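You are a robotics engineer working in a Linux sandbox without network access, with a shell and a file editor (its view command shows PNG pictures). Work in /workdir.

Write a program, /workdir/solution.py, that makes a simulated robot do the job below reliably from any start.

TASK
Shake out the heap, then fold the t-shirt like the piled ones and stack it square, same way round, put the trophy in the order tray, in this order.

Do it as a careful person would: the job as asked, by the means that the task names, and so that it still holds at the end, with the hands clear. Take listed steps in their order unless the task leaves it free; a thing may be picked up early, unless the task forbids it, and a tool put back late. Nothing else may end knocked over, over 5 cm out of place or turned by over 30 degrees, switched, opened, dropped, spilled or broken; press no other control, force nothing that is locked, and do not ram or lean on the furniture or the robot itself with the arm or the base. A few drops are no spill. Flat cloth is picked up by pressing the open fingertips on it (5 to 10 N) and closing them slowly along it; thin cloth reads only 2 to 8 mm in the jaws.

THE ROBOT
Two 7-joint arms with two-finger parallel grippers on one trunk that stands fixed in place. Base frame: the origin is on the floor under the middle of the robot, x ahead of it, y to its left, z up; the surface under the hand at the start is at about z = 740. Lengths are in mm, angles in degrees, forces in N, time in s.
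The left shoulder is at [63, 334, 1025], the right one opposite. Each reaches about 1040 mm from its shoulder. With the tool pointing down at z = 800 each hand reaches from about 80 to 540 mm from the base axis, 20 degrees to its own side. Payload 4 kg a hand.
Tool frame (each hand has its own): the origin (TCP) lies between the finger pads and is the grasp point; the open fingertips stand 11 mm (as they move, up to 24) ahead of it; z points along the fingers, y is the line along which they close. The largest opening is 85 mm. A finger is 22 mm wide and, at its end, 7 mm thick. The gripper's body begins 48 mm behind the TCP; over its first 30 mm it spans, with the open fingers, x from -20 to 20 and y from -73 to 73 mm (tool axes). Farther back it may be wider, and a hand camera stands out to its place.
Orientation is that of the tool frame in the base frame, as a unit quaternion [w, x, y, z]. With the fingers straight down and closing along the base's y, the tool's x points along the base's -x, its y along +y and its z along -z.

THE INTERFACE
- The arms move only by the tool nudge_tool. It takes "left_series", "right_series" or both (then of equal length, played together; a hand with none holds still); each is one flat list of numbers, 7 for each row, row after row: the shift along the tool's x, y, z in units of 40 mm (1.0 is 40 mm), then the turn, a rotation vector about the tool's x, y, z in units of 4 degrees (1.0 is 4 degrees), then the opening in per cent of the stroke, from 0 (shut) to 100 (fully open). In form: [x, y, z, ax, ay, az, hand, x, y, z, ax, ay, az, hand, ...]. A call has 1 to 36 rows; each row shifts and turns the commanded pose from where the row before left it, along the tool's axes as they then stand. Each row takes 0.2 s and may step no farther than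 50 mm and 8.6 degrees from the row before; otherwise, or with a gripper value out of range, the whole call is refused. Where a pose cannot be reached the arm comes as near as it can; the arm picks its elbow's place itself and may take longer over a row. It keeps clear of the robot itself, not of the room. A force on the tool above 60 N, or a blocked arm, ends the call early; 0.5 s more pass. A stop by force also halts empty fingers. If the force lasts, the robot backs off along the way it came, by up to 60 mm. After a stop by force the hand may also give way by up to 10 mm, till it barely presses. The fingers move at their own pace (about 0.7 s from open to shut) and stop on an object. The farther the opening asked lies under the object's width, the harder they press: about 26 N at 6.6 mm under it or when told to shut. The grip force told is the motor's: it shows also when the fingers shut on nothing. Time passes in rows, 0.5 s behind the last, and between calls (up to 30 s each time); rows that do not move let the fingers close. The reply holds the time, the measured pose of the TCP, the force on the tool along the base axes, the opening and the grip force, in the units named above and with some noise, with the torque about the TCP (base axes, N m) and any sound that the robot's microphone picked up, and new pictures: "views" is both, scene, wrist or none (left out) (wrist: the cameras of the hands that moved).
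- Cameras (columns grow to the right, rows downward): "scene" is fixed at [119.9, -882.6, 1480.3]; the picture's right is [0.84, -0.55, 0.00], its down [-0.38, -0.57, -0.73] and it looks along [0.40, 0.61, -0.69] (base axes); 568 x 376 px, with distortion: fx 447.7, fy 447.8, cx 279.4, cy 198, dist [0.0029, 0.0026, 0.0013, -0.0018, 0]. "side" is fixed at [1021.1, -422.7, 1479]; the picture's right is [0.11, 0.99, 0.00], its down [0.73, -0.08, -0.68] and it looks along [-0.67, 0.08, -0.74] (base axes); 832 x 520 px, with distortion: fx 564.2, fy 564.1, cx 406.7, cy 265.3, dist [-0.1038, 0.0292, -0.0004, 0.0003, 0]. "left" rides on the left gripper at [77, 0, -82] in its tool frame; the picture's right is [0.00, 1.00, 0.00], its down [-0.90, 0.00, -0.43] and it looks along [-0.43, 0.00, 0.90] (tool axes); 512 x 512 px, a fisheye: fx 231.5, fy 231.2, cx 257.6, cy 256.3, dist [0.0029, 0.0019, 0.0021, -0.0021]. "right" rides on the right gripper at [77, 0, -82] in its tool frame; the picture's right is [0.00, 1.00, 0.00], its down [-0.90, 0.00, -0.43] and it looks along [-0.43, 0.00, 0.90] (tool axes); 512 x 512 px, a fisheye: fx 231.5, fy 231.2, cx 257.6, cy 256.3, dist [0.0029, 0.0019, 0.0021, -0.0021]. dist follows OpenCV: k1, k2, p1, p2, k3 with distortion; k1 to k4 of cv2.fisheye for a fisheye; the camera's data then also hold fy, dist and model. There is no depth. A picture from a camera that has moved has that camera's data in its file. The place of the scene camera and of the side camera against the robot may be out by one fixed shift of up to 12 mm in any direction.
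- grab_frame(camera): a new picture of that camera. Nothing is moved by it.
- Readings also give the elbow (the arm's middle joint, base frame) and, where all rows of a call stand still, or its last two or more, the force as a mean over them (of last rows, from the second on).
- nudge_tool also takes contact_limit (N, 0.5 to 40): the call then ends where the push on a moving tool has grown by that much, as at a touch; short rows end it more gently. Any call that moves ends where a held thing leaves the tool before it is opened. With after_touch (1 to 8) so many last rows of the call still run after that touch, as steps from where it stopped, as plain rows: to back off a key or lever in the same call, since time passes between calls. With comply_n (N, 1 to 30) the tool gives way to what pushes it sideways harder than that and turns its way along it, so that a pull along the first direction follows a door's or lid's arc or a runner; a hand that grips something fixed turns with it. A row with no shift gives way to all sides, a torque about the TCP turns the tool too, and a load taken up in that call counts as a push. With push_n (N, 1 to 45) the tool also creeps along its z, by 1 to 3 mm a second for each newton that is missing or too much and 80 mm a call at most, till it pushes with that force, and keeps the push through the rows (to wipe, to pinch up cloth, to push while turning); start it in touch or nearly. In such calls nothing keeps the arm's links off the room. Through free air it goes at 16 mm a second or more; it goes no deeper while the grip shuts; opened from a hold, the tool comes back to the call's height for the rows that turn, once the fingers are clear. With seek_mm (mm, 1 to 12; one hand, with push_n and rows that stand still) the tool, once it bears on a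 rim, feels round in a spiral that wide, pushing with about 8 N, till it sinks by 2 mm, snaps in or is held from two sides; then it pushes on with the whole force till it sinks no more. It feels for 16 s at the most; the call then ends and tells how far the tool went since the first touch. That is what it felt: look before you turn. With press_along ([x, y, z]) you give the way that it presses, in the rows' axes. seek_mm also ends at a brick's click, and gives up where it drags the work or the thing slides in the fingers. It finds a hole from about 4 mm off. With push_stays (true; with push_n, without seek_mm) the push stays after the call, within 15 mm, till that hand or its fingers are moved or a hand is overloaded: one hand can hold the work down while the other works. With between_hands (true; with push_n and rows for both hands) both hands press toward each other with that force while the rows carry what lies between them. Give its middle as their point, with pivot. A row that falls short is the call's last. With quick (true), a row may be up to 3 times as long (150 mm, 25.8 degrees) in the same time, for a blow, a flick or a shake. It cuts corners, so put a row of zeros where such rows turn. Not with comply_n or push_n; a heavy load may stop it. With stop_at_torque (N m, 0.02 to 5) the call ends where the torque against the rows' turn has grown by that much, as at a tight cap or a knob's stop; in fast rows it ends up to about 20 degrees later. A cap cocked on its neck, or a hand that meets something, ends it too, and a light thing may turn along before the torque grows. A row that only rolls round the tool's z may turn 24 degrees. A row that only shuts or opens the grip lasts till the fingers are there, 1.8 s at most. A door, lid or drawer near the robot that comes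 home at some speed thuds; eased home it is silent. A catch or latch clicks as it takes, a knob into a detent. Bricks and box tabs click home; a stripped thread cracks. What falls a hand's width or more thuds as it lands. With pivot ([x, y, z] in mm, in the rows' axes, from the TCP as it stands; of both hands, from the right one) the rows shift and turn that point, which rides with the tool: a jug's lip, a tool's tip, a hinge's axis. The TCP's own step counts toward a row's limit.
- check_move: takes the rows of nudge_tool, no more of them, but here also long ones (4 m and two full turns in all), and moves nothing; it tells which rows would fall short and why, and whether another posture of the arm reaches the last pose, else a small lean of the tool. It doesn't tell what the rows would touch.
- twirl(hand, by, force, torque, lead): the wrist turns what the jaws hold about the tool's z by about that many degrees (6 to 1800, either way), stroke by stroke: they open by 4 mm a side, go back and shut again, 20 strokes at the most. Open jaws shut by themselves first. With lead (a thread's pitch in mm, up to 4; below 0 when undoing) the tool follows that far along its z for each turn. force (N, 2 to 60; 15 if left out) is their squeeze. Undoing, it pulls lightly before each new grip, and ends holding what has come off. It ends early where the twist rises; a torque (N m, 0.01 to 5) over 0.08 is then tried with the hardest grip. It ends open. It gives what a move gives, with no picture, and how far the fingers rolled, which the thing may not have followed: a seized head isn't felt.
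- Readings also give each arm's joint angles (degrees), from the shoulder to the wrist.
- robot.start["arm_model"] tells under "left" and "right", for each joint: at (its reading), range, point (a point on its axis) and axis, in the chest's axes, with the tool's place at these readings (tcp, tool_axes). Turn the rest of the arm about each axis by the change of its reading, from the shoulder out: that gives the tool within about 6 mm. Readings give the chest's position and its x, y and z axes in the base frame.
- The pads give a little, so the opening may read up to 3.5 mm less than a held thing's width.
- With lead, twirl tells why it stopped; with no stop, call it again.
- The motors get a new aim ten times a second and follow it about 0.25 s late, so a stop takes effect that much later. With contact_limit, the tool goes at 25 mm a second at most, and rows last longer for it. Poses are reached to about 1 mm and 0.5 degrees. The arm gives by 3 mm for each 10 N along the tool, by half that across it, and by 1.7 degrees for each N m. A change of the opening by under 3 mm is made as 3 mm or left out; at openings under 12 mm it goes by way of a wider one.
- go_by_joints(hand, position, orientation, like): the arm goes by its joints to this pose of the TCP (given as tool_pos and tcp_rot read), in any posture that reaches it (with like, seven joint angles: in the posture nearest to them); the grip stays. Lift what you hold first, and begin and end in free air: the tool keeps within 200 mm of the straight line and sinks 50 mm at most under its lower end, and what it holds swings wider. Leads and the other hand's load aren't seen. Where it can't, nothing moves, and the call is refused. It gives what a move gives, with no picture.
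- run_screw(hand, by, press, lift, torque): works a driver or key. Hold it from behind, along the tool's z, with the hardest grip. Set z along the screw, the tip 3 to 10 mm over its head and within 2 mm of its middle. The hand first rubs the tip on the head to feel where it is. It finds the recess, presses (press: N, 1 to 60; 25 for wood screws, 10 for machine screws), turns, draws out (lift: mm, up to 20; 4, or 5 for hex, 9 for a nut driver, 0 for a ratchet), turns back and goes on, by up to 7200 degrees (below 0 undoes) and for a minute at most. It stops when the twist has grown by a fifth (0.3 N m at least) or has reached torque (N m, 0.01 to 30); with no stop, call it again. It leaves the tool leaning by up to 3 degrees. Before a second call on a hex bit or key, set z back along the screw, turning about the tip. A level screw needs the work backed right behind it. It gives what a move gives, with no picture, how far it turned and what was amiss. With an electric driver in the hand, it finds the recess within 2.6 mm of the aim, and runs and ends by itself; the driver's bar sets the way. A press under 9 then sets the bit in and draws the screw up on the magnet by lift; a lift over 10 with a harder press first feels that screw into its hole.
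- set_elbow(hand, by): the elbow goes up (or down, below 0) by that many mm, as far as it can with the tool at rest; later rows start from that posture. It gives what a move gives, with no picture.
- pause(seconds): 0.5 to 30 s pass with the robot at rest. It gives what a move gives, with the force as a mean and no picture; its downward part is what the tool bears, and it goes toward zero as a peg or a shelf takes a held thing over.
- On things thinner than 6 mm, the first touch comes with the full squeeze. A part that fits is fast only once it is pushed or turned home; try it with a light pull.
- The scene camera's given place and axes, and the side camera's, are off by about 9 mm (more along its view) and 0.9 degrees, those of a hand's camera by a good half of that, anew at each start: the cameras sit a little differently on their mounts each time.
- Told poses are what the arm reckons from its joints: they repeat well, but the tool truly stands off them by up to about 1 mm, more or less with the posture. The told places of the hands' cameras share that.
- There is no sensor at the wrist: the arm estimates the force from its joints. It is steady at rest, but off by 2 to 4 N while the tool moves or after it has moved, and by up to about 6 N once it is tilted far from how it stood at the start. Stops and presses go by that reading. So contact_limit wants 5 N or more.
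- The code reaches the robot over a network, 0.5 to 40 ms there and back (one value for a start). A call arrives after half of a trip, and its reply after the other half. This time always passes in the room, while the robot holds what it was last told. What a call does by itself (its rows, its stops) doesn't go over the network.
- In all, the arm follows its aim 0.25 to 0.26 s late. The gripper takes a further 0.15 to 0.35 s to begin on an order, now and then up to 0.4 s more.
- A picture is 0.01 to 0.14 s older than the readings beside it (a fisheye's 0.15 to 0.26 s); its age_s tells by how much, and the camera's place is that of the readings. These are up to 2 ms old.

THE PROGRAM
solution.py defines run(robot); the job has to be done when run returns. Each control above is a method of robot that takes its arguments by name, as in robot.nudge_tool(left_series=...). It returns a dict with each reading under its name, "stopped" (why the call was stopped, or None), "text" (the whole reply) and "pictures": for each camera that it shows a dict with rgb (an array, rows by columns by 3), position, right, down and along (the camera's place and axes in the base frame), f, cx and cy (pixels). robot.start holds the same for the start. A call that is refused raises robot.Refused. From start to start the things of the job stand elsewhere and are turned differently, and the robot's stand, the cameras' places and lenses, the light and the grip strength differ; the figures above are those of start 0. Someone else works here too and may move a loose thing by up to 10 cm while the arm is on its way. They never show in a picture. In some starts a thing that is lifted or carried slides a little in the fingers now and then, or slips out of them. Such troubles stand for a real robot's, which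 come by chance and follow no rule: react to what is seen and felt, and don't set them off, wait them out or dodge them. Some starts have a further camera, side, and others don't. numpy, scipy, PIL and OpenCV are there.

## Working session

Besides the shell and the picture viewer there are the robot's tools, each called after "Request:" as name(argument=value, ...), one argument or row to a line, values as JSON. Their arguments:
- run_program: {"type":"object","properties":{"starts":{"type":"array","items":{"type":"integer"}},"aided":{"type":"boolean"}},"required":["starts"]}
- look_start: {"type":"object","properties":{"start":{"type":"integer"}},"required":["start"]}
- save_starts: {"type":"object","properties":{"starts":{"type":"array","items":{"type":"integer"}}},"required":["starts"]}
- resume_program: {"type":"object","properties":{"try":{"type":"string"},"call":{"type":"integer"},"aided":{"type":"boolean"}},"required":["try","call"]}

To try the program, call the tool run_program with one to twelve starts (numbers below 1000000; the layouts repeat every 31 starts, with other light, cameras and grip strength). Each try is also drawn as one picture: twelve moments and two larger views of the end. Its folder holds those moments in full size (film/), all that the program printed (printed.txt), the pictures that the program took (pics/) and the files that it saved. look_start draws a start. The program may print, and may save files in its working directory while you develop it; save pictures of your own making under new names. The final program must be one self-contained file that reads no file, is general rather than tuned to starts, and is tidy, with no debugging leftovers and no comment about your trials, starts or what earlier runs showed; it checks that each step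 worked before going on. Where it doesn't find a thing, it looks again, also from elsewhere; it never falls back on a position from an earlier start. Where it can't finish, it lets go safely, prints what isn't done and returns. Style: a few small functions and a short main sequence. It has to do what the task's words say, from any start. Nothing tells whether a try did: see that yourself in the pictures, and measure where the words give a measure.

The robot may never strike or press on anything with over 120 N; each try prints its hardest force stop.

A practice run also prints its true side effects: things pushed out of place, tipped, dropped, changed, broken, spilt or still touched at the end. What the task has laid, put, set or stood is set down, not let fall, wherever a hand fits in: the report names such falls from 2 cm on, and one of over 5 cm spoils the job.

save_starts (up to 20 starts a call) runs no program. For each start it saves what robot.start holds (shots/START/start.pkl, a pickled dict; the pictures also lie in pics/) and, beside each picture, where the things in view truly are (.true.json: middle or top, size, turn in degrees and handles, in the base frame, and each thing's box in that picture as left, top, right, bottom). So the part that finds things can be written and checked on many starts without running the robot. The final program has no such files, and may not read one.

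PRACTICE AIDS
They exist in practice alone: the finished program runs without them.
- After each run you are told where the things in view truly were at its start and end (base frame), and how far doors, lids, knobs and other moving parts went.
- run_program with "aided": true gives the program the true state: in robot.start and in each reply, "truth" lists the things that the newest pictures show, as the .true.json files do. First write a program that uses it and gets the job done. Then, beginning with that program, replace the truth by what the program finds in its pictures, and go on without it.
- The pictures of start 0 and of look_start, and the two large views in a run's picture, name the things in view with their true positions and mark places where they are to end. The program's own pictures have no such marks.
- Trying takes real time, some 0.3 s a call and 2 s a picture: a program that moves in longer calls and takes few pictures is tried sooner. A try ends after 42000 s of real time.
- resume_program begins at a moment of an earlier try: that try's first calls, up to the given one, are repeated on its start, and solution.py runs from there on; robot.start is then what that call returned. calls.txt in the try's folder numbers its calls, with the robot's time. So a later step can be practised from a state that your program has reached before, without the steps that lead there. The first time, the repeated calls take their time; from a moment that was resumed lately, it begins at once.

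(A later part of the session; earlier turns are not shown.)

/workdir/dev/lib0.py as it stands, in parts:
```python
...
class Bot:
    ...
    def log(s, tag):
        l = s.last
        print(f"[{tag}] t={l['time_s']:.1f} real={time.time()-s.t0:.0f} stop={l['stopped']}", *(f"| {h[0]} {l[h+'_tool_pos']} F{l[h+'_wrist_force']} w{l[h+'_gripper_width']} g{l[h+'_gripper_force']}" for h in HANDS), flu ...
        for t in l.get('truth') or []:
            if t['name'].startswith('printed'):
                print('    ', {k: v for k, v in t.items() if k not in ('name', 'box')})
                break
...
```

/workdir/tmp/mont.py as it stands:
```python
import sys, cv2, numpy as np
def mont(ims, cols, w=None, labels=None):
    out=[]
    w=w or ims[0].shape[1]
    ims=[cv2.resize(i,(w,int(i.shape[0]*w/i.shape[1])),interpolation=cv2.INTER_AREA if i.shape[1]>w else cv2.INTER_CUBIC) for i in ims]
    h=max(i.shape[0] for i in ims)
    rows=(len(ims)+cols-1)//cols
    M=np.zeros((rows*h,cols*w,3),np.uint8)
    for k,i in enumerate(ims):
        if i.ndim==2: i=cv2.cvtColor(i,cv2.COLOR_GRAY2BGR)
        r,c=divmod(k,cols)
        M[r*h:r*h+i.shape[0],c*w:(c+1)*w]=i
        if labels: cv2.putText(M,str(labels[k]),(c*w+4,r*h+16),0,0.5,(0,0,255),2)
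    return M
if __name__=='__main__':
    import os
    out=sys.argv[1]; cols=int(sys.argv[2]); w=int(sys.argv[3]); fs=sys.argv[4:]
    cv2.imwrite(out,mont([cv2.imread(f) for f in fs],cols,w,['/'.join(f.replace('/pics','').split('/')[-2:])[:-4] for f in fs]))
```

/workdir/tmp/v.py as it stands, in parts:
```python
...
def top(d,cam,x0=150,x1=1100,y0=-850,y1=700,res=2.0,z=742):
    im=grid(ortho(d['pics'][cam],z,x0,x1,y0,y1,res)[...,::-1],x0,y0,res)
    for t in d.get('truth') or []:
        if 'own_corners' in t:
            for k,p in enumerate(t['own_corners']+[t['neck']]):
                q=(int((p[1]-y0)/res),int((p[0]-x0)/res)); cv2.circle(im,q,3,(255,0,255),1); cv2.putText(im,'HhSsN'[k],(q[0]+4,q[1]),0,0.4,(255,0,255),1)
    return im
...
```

Request:
run_program(
  starts=[63,64,43,54,66,69,55,310],
  aided=true,
)

```text
start 63: the program ran to its end; ended at 185 s after 76 calls; force stops 0; side effects: order shirt is still touched; picture: runs/016_start63/film.png
truly, at the start (base frame, mm): printed yellow t-shirt middle [679.0, 358.0, 772.0], its own corners (two of the hem, then the upper outer ends) [[689.0, 280.0, 741.0], [675.0, 351.0, 741.0], [773.0, 415.0, 741.0], [606.0, 298.0, 741.0]], the middle of its top edge [695.0, 444.0, 745.0], 20% lying open; trophy middle [411.0, -558.0, 785.0], turned 170.0 degrees; order tray top [572.0, -599.0, 744.0], turned -90.0 degrees; folded yellow t-shirt middle [446.0, 103.0, 777.0], turned -76.0 degrees; folded yellow t-shirt middle [459.0, 105.0, 756.0], turned -78.0 degrees; shirt board middle [453.0, 102.0, 743.0], turned -77.0 degrees; order tray middle [572.0, -599.0, 755.0], turned -90.0 degrees
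truly, at the end (base frame, mm): printed yellow t-shirt middle [440.0, -185.0, 829.0], its own corners (two of the hem, then the upper outer ends) [[392.0, -4.0, 985.0], [502.0, -329.0, 983.0], [575.0, -361.0, 749.0], [312.0, -22.0, 745.0]], the middle of its top edge [392.0, -235.0, 743.0], 31% lying open; trophy middle [411.0, -558.0, 785.0], turned 170.0 degrees; order tray top [572.0, -599.0, 744.0], turned -90.0 degrees; folded yellow t-shirt middle [446.0, 103.0, 777.0], turned -76.0 degrees; folded yellow t-shirt middle [459.0, 105.0, 756.0], turned -78.0 degrees; shirt board middle [453.0, 102.0, 743.0], turned -77.0 degrees; order tray middle [572.0, -599.0, 755.0], turned -90.0 degrees

start 64: the program ran to its end; ended at 518 s after 212 calls; force stops 0; side effects: none; picture: runs/016_start64/film.png
truly, at the start (base frame, mm): printed yellow t-shirt middle [457.0, -99.0, 772.0], its own corners (two of the hem, then the upper outer ends) [[536.0, -95.0, 741.0], [464.0, -104.0, 741.0], [408.0, -1.0, 741.0], [512.0, -176.0, 741.0]], the middle of its top edge [373.0, -77.0, 745.0], 20% lying open; trophy middle [320.0, -508.0, 785.0], turned -67.0 degrees; order tray top [501.0, -419.0, 744.0], turned -96.0 degrees; folded yellow t-shirt middle [437.0, 174.0, 777.0], turned -86.0 degrees; folded yellow t-shirt middle [450.0, 170.0, 756.0], turned -88.0 degrees; shirt board middle [444.0, 171.0, 743.0], turned -87.0 degrees; order tray middle [501.0, -419.0, 755.0], turned -96.0 degrees
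truly, at the end (base frame, mm): printed yellow t-shirt middle [566.0, -147.0, 746.0], its own corners (two of the hem, then the upper outer ends) [[740.0, 11.0, 748.0], [736.0, -294.0, 764.0], [468.0, -321.0, 747.0], [513.0, 27.0, 745.0]], the middle of its top edge [369.0, -148.0, 743.0], 81% lying open; trophy middle [320.0, -508.0, 785.0], turned -67.0 degrees; order tray top [501.0, -419.0, 744.0], turned -96.0 degrees; folded yellow t-shirt middle [437.0, 174.0, 777.0], turned -86.0 degrees; order tray middle [501.0, -419.0, 755.0], turned -96.0 degrees; folded yellow t-shirt middle [450.0, 170.0, 756.0], turned -88.0 degrees; shirt board middle [444.0, 171.0, 743.0], turned -87.0 degrees

start 43: the program ran to its end; ended at 254 s after 107 calls; force stops 0; side effects: none; picture: runs/016_start43/film.png
truly, at the start (base frame, mm): printed yellow t-shirt middle [724.0, 499.0, 772.0], its own corners (two of the hem, then the upper outer ends) [[730.0, 420.0, 741.0], [720.0, 492.0, 741.0], [821.0, 551.0, 741.0], [648.0, 442.0, 741.0]], the middle of its top edge [744.0, 583.0, 745.0], 21% lying open; trophy middle [366.0, -395.0, 785.0], turned -36.0 degrees; order tray top [562.0, -366.0, 744.0], turned -87.0 degrees; folded yellow t-shirt middle [494.0, 280.0, 777.0], turned -86.0 degrees; folded yellow t-shirt middle [507.0, 275.0, 756.0], turned -88.0 degrees; shirt board middle [501.0, 277.0, 743.0], turned -87.0 degrees; order tray middle [562.0, -366.0, 755.0], turned -87.0 degrees
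truly, at the end (base frame, mm): printed yellow t-shirt middle [516.0, -56.0, 747.0], its own corners (two of the hem, then the upper outer ends) [[743.0, 67.0, 749.0], [732.0, -129.0, 753.0], [418.0, -121.0, 754.0], [435.0, 94.0, 747.0]], the middle of its top edge [325.0, -90.0, 742.0], 69% lying open; trophy middle [366.0, -395.0, 785.0], turned -36.0 degrees; order tray top [562.0, -366.0, 744.0], turned -87.0 degrees; order tray middle [562.0, -366.0, 755.0], turned -87.0 degrees; folded yellow t-shirt middle [507.0, 275.0, 756.0], turned -88.0 degrees; folded yellow t-shirt middle [494.0, 280.0, 777.0], turned -86.0 degrees; shirt board middle [501.0, 277.0, 743.0], turned -87.0 degrees

start 54: the program ran to its end; ended at 518 s after 201 calls; force stops 0; side effects: none; picture: runs/016_start54/film.png
truly, at the start (base frame, mm): printed yellow t-shirt middle [457.0, -49.0, 772.0], its own corners (two of the hem, then the upper outer ends) [[536.0, -45.0, 741.0], [464.0, -54.0, 741.0], [408.0, 49.0, 741.0], [512.0, -126.0, 741.0]], the middle of its top edge [373.0, -27.0, 745.0], 20% lying open; trophy middle [390.0, -393.0, 785.0], turned -161.0 degrees; order tray top [545.0, -358.0, 744.0], turned -75.0 degrees; order tray middle [545.0, -358.0, 755.0], turned -75.0 degrees; folded yellow t-shirt middle [481.0, 242.0, 777.0], turned -75.0 degrees; folded yellow t-shirt middle [494.0, 243.0, 756.0], turned -77.0 degrees
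truly, at the end (base frame, mm): printed yellow t-shirt middle [531.0, -104.0, 745.0], its own corners (two of the hem, then the upper outer ends) [[751.0, 43.0, 745.0], [748.0, -251.0, 745.0], [438.0, -263.0, 747.0], [431.0, 55.0, 746.0]], the middle of its top edge [334.0, -109.0, 742.0], 91% lying open; trophy middle [390.0, -393.0, 785.0], turned -161.0 degrees; order tray top [545.0, -358.0, 744.0], turned -75.0 degrees; folded yellow t-shirt middle [481.0, 242.0, 777.0], turned -75.0 degrees; folded yellow t-shirt middle [494.0, 243.0, 756.0], turned -77.0 degrees; order tray middle [545.0, -358.0, 755.0], turned -75.0 degrees; shirt board middle [488.0, 240.0, 743.0], turned -76.0 degrees

start 66: the program ran to its end; ended at 221 s after 85 calls; force stops 0; side effects: order shirt is still touched; picture: runs/016_start66/film.png
truly, at the start (base frame, mm): printed yellow t-shirt middle [513.0, -81.0, 772.0], its own corners (two of the hem, then the upper outer ends) [[434.0, -85.0, 741.0], [506.0, -76.0, 741.0], [562.0, -179.0, 741.0], [458.0, -4.0, 741.0]], the middle of its top edge [597.0, -103.0, 745.0], 21% lying open; trophy middle [334.0, -435.0, 785.0], turned 117.0 degrees; order tray top [561.0, -417.0, 744.0], turned -55.0 degrees; order tray middle [561.0, -417.0, 755.0], turned -55.0 degrees
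truly, at the end (base frame, mm): printed yellow t-shirt middle [528.0, -74.0, 747.0], its own corners (two of the hem, then the upper outer ends) [[748.0, 46.0, 760.0], [744.0, -129.0, 757.0], [427.0, -145.0, 753.0], [418.0, 123.0, 743.0]], the middle of its top edge [333.0, -108.0, 742.0], 72% lying open; trophy middle [334.0, -435.0, 785.0], turned 117.0 degrees; order tray top [561.0, -417.0, 744.0], turned -55.0 degrees; order tray middle [561.0, -417.0, 755.0], turned -55.0 degrees; folded yellow t-shirt middle [535.0, 301.0, 756.0], turned -118.0 degrees; shirt board middle [535.0, 301.0, 743.0], turned -117.0 degrees; folded yellow t-shirt middle [530.0, 307.0, 777.0], turned -115.0 degrees

start 69: the program ran to its end; ended at 225 s after 85 calls; force stops 0; side effects: order shirt is still touched; picture: runs/016_start69/film.png
truly, at the start (base frame, mm): printed yellow t-shirt middle [507.0, -99.0, 772.0], its own corners (two of the hem, then the upper outer ends) [[586.0, -95.0, 741.0], [514.0, -104.0, 741.0], [458.0, -1.0, 741.0], [562.0, -176.0, 741.0]], the middle of its top edge [423.0, -77.0, 745.0], 20% lying open; trophy middle [334.0, -432.0, 785.0], turned -94.0 degrees; order tray top [626.0, -502.0, 744.0], turned -115.0 degrees; order tray middle [626.0, -502.0, 755.0], turned -115.0 degrees
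truly, at the end (base frame, mm): printed yellow t-shirt middle [536.0, -66.0, 747.0], its own corners (two of the hem, then the upper outer ends) [[732.0, 38.0, 741.0], [722.0, -149.0, 760.0], [442.0, -159.0, 762.0], [475.0, 79.0, 741.0]], the middle of its top edge [343.0, -79.0, 743.0], 70% lying open; trophy middle [334.0, -432.0, 785.0], turned -94.0 degrees; order tray top [626.0, -502.0, 744.0], turned -115.0 degrees; order tray middle [626.0, -502.0, 755.0], turned -115.0 degrees; handle board middle [918.0, -500.0, 598.0], turned -90.0 degrees

start 55: the program ran to its end; ended at 566 s after 180 calls; force stops 0; side effects: none; picture: runs/016_start55/film.png
truly, at the start (base frame, mm): printed yellow t-shirt middle [507.0, -199.0, 772.0], its own corners (two of the hem, then the upper outer ends) [[586.0, -195.0, 741.0], [514.0, -204.0, 741.0], [458.0, -101.0, 741.0], [562.0, -276.0, 741.0]], the middle of its top edge [423.0, -177.0, 745.0], 20% lying open; trophy middle [424.0, -543.0, 785.0], turned 78.0 degrees; order tray top [601.0, -600.0, 744.0], turned -75.0 degrees; order tray middle [601.0, -600.0, 755.0], turned -75.0 degrees; folded yellow t-shirt middle [517.0, 201.0, 777.0], turned -78.0 degrees
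truly, at the end (base frame, mm): printed yellow t-shirt middle [585.0, -163.0, 746.0], its own corners (two of the hem, then the upper outer ends) [[721.0, -57.0, 760.0], [722.0, -324.0, 742.0], [483.0, -331.0, 741.0], [501.0, -7.0, 741.0]], the middle of its top edge [398.0, -142.0, 742.0], 80% lying open; trophy middle [424.0, -543.0, 785.0], turned 78.0 degrees; order tray top [601.0, -600.0, 744.0], turned -75.0 degrees; folded yellow t-shirt middle [517.0, 201.0, 777.0], turned -78.0 degrees; folded yellow t-shirt middle [531.0, 202.0, 756.0], turned -80.0 degrees; shirt board middle [525.0, 199.0, 743.0], turned -79.0 degrees; order tray middle [601.0, -600.0, 755.0], turned -75.0 degrees

start 310: the program ran to its end; ended at 211 s after 78 calls; force stops 0; side effects: none; picture: runs/016_start310/film.png
truly, at the start (base frame, mm): printed yellow t-shirt middle [513.0, -181.0, 772.0], its own corners (two of the hem, then the upper outer ends) [[434.0, -185.0, 741.0], [506.0, -176.0, 741.0], [562.0, -279.0, 741.0], [458.0, -104.0, 741.0]], the middle of its top edge [597.0, -203.0, 745.0], 21% lying open; trophy middle [333.0, -581.0, 785.0], turned -84.0 degrees; order tray top [598.0, -602.0, 744.0], turned -64.0 degrees; folded yellow t-shirt middle [479.0, 208.0, 777.0], turned -61.0 degrees; order tray middle [598.0, -602.0, 755.0], turned -64.0 degrees; folded yellow t-shirt middle [491.0, 202.0, 756.0], turned -64.0 degrees; shirt board middle [486.0, 208.0, 743.0], turned -62.0 degrees
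truly, at the end (base frame, mm): printed yellow t-shirt middle [524.0, -197.0, 745.0], its own corners (two of the hem, then the upper outer ends) [[732.0, -49.0, 747.0], [747.0, -347.0, 756.0], [453.0, -369.0, 748.0], [385.0, -27.0, 756.0]], the middle of its top edge [325.0, -203.0, 742.0], 92% lying open; trophy middle [333.0, -581.0, 785.0], turned -84.0 degrees; order tray top [598.0, -602.0, 744.0], turned -64.0 degrees; order tray middle [598.0, -602.0, 755.0], turned -64.0 degrees
```

```bash
cd /workdir; cat > tmp/brief.sh <<'E'
#!/bin/bash
for d in /workdir/runs/$1_start*; do echo "#### $d"; grep -E '^(==|!!|END|lane|   TEXT)|Trouble:|Error' $d/log.txt | cut -c1-${2:-170} | tr '\n' ';' | sed 's/== //g'; echo; done
E
chmod +x tmp/brief.sh; tmp/brief.sh 016 140
```

```text
#### /workdir/runs/016_start310
lane [ 530. -196.] left_end -46 shift {'left': array([-6., -0., -0.]), 'right': array([ 1., -1.,  0.])};spread;hang_by_hem True;fold_side -1 318.30802691732424;   TEXT time_s: 208.7 / left_tool_pos: [408.8, -361.1, 831.8] / left_tcp_rot: [0.099, 0.901, -0.376, 0.193] / left_wrist_force: [-1.0, -0.6,;!! fold_side Trouble('an arm fell short');END EXC Traceback (most recent call last):;<run_path>.Trouble: an arm fell short;
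#### /workdir/runs/016_start43
lane [530. -76.] left_end 74 shift {'left': array([ 2., -4., -0.]), 'right': array([ 2.,  5., -0.])};!! find_shirt Trouble('the shirt was not found');spread;fetch;spread;hang_by_hem False;fold_side -1 314.1591953134589;   TEXT time_s: 251.8 / left_tool_pos: [421.5, -100.2, 825.6] / left_tcp_rot: [0.002, 0.963, 0.27, 0.002] / left_wrist_force: [1.7, -1.1, -1;!! fold_side Trouble('an arm fell short');END EXC  650, in run;<run_path>.Trouble: an arm fell short;
#### /workdir/runs/016_start54
lane [ 530. -103.] left_end 46 shift {'left': array([-2., -4., -0.]), 'right': array([-3., -0.,  0.])};spread;hang_by_hem False;hang_by_hem True;hang_by_hem True;hang_by_hem True;hang_by_hem True;hang_by_hem True;hang_by_hem True;hang_by_hem True;hang_by_hem True;END EXC Traceback (most recent call last):;<run_path>.Trouble: the shirt did not come to lie flat;
#### /workdir/runs/016_start55
lane [ 530. -173.] left_end -23 shift {'left': array([ 8., -0., -0.]), 'right': array([ 3., -2., -0.])};spread;hang_by_hem False;hang_by_hem False;hang_by_hem False;hang_by_hem False;hang_by_hem False;hang_by_hem False;hang_by_hem False;hang_by_hem False;hang_by_hem False;END EXC Traceback (most recent call last):;<run_path>.Trouble: the shirt did not come to lie flat;
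#### /workdir/runs/016_start63
lane [ 530. -270.] left_end -120 shift {'left': array([-2., -3.,  0.]), 'right': array([-4.,  1., -0.])};!! find_shirt Trouble('the shirt was not found');spread;hang_by_hem False;   TEXT time_s: 175.0 / left_tool_pos: [385.8, -187.6, 916.3] / left_tcp_rot: [-0.002, 0.987, -0.159, 0.0] / left_wrist_force: [1.1, 0.1, 0.;!! hang_by_hem Trouble('an arm fell short');put_down;   TEXT time_s: 175.9 / left_tool_pos: [401.5, -188.6, 931.4] / left_tcp_rot: [-0.002, 0.987, -0.159, 0.0] / left_wrist_force: [1.2, -1.3, 0;!! put_down Trouble('an arm fell short');END EXC ion, another exception occurred:;<run_path>.Trouble: an arm fell short;
#### /workdir/runs/016_start64
lane [ 530. -146.] left_end 4 shift {'left': array([-5.,  0.,  0.]), 'right': array([ 0., -0.,  0.])};spread;!! spread Trouble('a hand was empty');put_down;spread;hang_by_hem False;hang_by_hem True;hang_by_hem True;hang_by_hem True;hang_by_hem True;hang_by_hem False;hang_by_hem True;hang_by_hem True;END EXC Traceback (most recent call last):;<run_path>.Trouble: the shirt did not come to lie flat;
#### /workdir/runs/016_start66
lane [530. -90.] left_end 60 shift {'left': array([-0.,  0.,  0.]), 'right': array([-1., -5., -0.])};spread;hang_by_hem True;fold_side -1 306.52895458667524;   TEXT time_s: 218.6 / left_tool_pos: [433.6, -132.1, 790.4] / left_tcp_rot: [0.0, 0.962, 0.271, -0.005] / left_wrist_force: [-1.2, -1.1, -;!! fold_side Trouble('an arm fell short');END EXC  650, in run;<run_path>.Trouble: an arm fell short;
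#### /workdir/runs/016_start69
lane [530. -90.] left_end 60 shift {'left': array([-14.,   1.,   0.]), 'right': array([ 4., -5., -0.])};spread;hang_by_hem False;fold_side -1 336.0238086802779;   TEXT time_s: 223.4 / left_tool_pos: [431.3, -120.1, 780.3] / left_tcp_rot: [-0.002, 0.963, 0.269, -0.001] / left_wrist_force: [0.4, 0.0, ;!! fold_side Trouble('an arm fell short');END EXC  650, in run;<run_path>.Trouble: an arm fell short;
```

```bash
cd /workdir; cat > tmp/s.py <<'E'
# s.py RUNPREFIX cols width [starts...] : all shirt looks of the runs, one row per start
import sys,pickle,re,glob,cv2,numpy as np
sys.path.insert(0,'/workdir/tmp'); sys.path.insert(0,'/workdir/dev')
from v import top
from mont import mont
cols,w=int(sys.argv[2]),int(sys.argv[3]); ims=[];lab=[]
for a in sys.argv[4:] or [d.split('start')[1] for d in sorted(glob.glob(f'/workdir/runs/{sys.argv[1]}_start*'))]:
    s,*sel=a.split(':'); d=f'/workdir/runs/{sys.argv[1]}_start{s}'; L=open(d+'/log.txt').read().split('\n')
    names=[]
    for i,l in enumerate(L):
        if l.startswith('    find_shirt') and L[i-1].startswith('<p'):
            n=L[i-1][1:4]; c=[float(v) for v in re.findall(r'\[ *(-?\d+)\. +(-?\d+)\.\]',l)[0]]
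            if i+1<len(L) and L[i+1].startswith('<p') and L[i+2].startswith('    find_shirt') and 'left' in L[i+1] and (not names or True): continue
            names.append((n,c))
    if sel: names=[names[k] for k in eval('['+sel[0]+']') if k<len(names)]
    for n,c in names[:cols]:
        ims.append(top(pickle.load(open(f'{d}/{n}.pkl','rb')),'left',250,830,c[1]-290,c[1]+290,580/w,746)); lab.append(f'{s} {n}')
    while len(ims)%cols and len(sys.argv[4:])!=1 and not sel: ims.append(np.zeros((w,w,3),np.uint8)); lab.append('')
cv2.imwrite('/workdir/tmp/a.jpg',mont(ims,cols,w,lab))
E
python3 tmp/s.py 016 6 300 310 43 54 55 64; cp tmp/a.jpg tmp/b.jpg; python3 tmp/s.py 016 4 300 63 66 69; sed -n '/lane/,$p' runs/016_start310/log.txt | cut -c1-330
```

```text
lane [ 530. -196.] left_end -46 shift {'left': array([-6., -0., -0.]), 'right': array([ 1., -1.,  0.])}
<p13 left t=108.7 real=120>
    find_shirt [ 513. -183.] area 32628.0 print 204.0 box [ 511. -189.] -7.1 221x207 {'centre': [513, -181, 772], 'top_z': 851, 'own_corners': [[434, -185, 741], [506, -176, 741], [562, -279, 741], [458, -104, 741]], 'neck': [597, -203, 745]}
    find_hem None
== spread
[pinch 8r] t=116.3 real=168  | l [449,-99,6] F[-2,1,3] w33.6 J[54,53,11,77,-11,51,-17] | r [565,-275,6] F[2,-1,2] w34.4 J[12,46,9,94,-10,41,-19]
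[pinch 5r] t=122.7 real=506  | l [449,-100,6] F[-1,1,7] w4.0 J[53,53,11,77,-12,51,-17] | r [565,-273,6] F[2,0,7] w4.0 J[12,46,9,94,-10,41,-19]
[spread 29r] t=129.0 real=754  | l [585,-199,445] F[-1,1,0] w3.6 J[39,38,-6,33,-4,74,102] | r [376,-197,447] F[3,-1,-2] w3.1 J[26,-2,-1,79,4,94,-168]
[spread 4r] t=135.0 real=939  | l [720,-196,449] F[-2,1,0] w3.6 J[33,44,-7,33,-3,55,110] | r [240,-197,450] F[4,-1,-1] w3.6 J[33,-17,-8,90,4,99,-168]
[spread 2r] t=135.9 real=969  | l [706,-197,400] F[-1,0,0] w3.6 J[34,46,-7,32,-3,60,109] | r [254,-196,400] F[0,-1,2] w3.1 J[34,-16,-6,99,4,90,-169]
[shake 5r] t=137.6 real=1020  | l [705,-196,400] F[-1,0,0] w3.6 J[34,47,-7,29,-3,62,108] | r [255,-196,399] F[1,-2,-2] w3.1 J[33,-17,-6,100,4,89,-169]
[lay_across 20r] t=142.3 real=1179  | l [738,-317,17] F[-2,0,1] w2.4 J[39,80,-9,31,-4,26,111] | r [286,-316,15] F[0,0,0] w2.4 J[19,31,20,137,-22,25,-126]
[grip 1r] t=143.6 real=1223  | l [738,-317,17] F[0,0,3] w34.4 J[39,80,-9,31,-4,26,111] | r [286,-316,15] F[0,0,0] w34.4 J[20,31,20,137,-22,25,-126]
[withdraw 6r] t=146.2 real=1251  | l [735,-226,177] F[0,2,1] w84.8 J[35,63,-5,31,-4,52,111] | r [284,-406,180] F[2,2,0] w85.2 J[18,-12,36,138,6,43,-132]
<p14 left t=164.9 real=1268>
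    find_shirt [ 502. -192.] area 111224.0 print 7360.0 box [ 502. -184.] 1.7 496x317 {'centre': [505, -227, 748], 'top_z': 770, 'own_corners': [[654, -35, 747], [341, -43, 743], [289, -315, 753], [730, -319, 741]], 'neck': [513, -227, 744]}
    find_hem [493. -32.] -267.2 0x322
    lies_flat False
== hang_by_hem True
[pinch 7r] t=172.6 real=1285  | l [635,-38,5] F[-1,1,0] w34.4 J[39,68,20,44,-20,71,-27] | r [352,-52,6] F[2,0,1] w34.4 J[33,39,-14,114,18,29,-57]
[pinch 5r] t=174.9 real=1352  | l [636,-39,3] F[-3,0,8] w2.9 J[39,68,20,45,-20,70,-27] | r [353,-51,3] F[2,-2,7] w2.9 J[34,40,-14,114,18,29,-58]
[hang_by_hem 18r] t=179.0 real=1493  | l [503,-56,454] F[0,-1,-1] w2.9 J[52,34,36,31,-24,105,-123] | r [498,-336,458] F[1,-2,-1] w2.9 J[-19,20,-32,53,12,107,82]
[shake 5r] t=180.5 real=1543  | l [500,-56,461] F[0,0,0] w2.9 J[52,33,34,32,-23,105,-123] | r [500,-338,460] F[1,-1,-3] w2.9 J[-19,20,-31,52,11,108,83]
[hang_by_hem 19r] t=184.9 real=1676  | l [721,-54,12] F[-1,1,-1] w2.9 J[37,73,29,32,-30,69,-112] | r [721,-339,13] F[0,0,1] w2.9 J[-9,65,-22,51,22,67,80]
[grip 1r] t=186.7 real=1724  | l [721,-54,12] F[-1,1,-1] w33.6 J[37,73,29,32,-30,69,-112] | r [721,-339,13] F[0,0,2] w34.0 J[-9,65,-22,51,22,67,80]
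[withdraw 6r] t=188.4 real=1767  | l [720,35,180] F[-1,-1,0] w85.2 J[31,58,29,33,-26,83,-105] | r [720,-428,181] F[2,0,1] w85.2 J[-14,59,-23,32,19,91,92]
<p15 left t=197.4 real=1779>
    find_shirt [ 535. -196.] area 148540.0 print 0.0 box [ 531. -190.] 1.1 453x413 {'centre': [524, -197, 745], 'top_z': 771, 'own_corners': [[732, -49, 747], [747, -347, 756], [453, -369, 748], [385, -27, 756]], 'neck': [325, -203, 742]}
    find_hem [ 751. -191.] 2.5 0x318
    lies_flat True
== fold_side -1 318.30802691732424
<p16 left t=200.0 real=1783>
    find_shirt [ 535. -196.] area 148516.0 print 0.0 box [ 531. -189.] 1.1 453x415 {'centre': [524, -197, 745], 'top_z': 771, 'own_corners': [[732, -49, 747], [747, -347, 756], [453, -369, 748], [385, -27, 756]], 'neck': [325, -203, 742]}
[pinch 7r] t=208.7 real=1791  | l [415,-369,71] F[-1,-1,0] w28.3 J[57,61,-23,55,37,46,-40] | r [736,-345,46] F[1,-2,0] w28.3 J[1,63,6,44,-6,73,4]
   TEXT time_s: 208.7 / left_tool_pos: [408.8, -361.1, 831.8] / left_tcp_rot: [0.099, 0.901, -0.376, 0.193] / left_wrist_force: [-1.0, -0.6, 0.2] / left_torque: [0.09, -0.3, 0.15] / left_gripper_width: 28.3 / left_gripper_force: 0.0 / left_joint angles: [56.9, 61.3, -23.1, 54.6, 37.4, 46.2, -40.5] / left_elbow: [266.0, 24.9, 122
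!! fold_side Trouble('an arm fell short')
END EXC Traceback (most recent call last):
  File "solution.py", line 717, in run
    _run(robot)
    ~~~~^^^^^^^
  File "solution.py", line 650, in run
    fold_side(arms, table, side, body_width)
    ~~~~~~~~~^^^^^^^^^^^^^^^^^^^^^^^^^^^^^^^
  File "solution.py", line 693, in g
    r = f(*a, **k)
  File "solution.py", line 588, in fold_side
    arms.pinch(spots, 33)
    ~~~~~~~~~~^^^^^^^^^^^
  File "solution.py", line 221, in pinch
    self.move(above(lambda z: TABLE + hover), above(lambda z: z + 20), above(lambda z: z + 10), above(lambda z: z))
    ~~~~~~~~~^^^^^^^^^^^^^^^^^^^^^^^^^^^^^^^^^^^^^^^^^^^^^^^^^^^^^^^^^^^^^^^^^^^^^^^^^^^^^^^^^^^^^^^^^^^^^^^^^^^^^^
  File "solution.py", line 185, in move
    raise Trouble(self.reply['stopped'] or 'an arm fell short')
<run_path>.Trouble: an arm fell short
```

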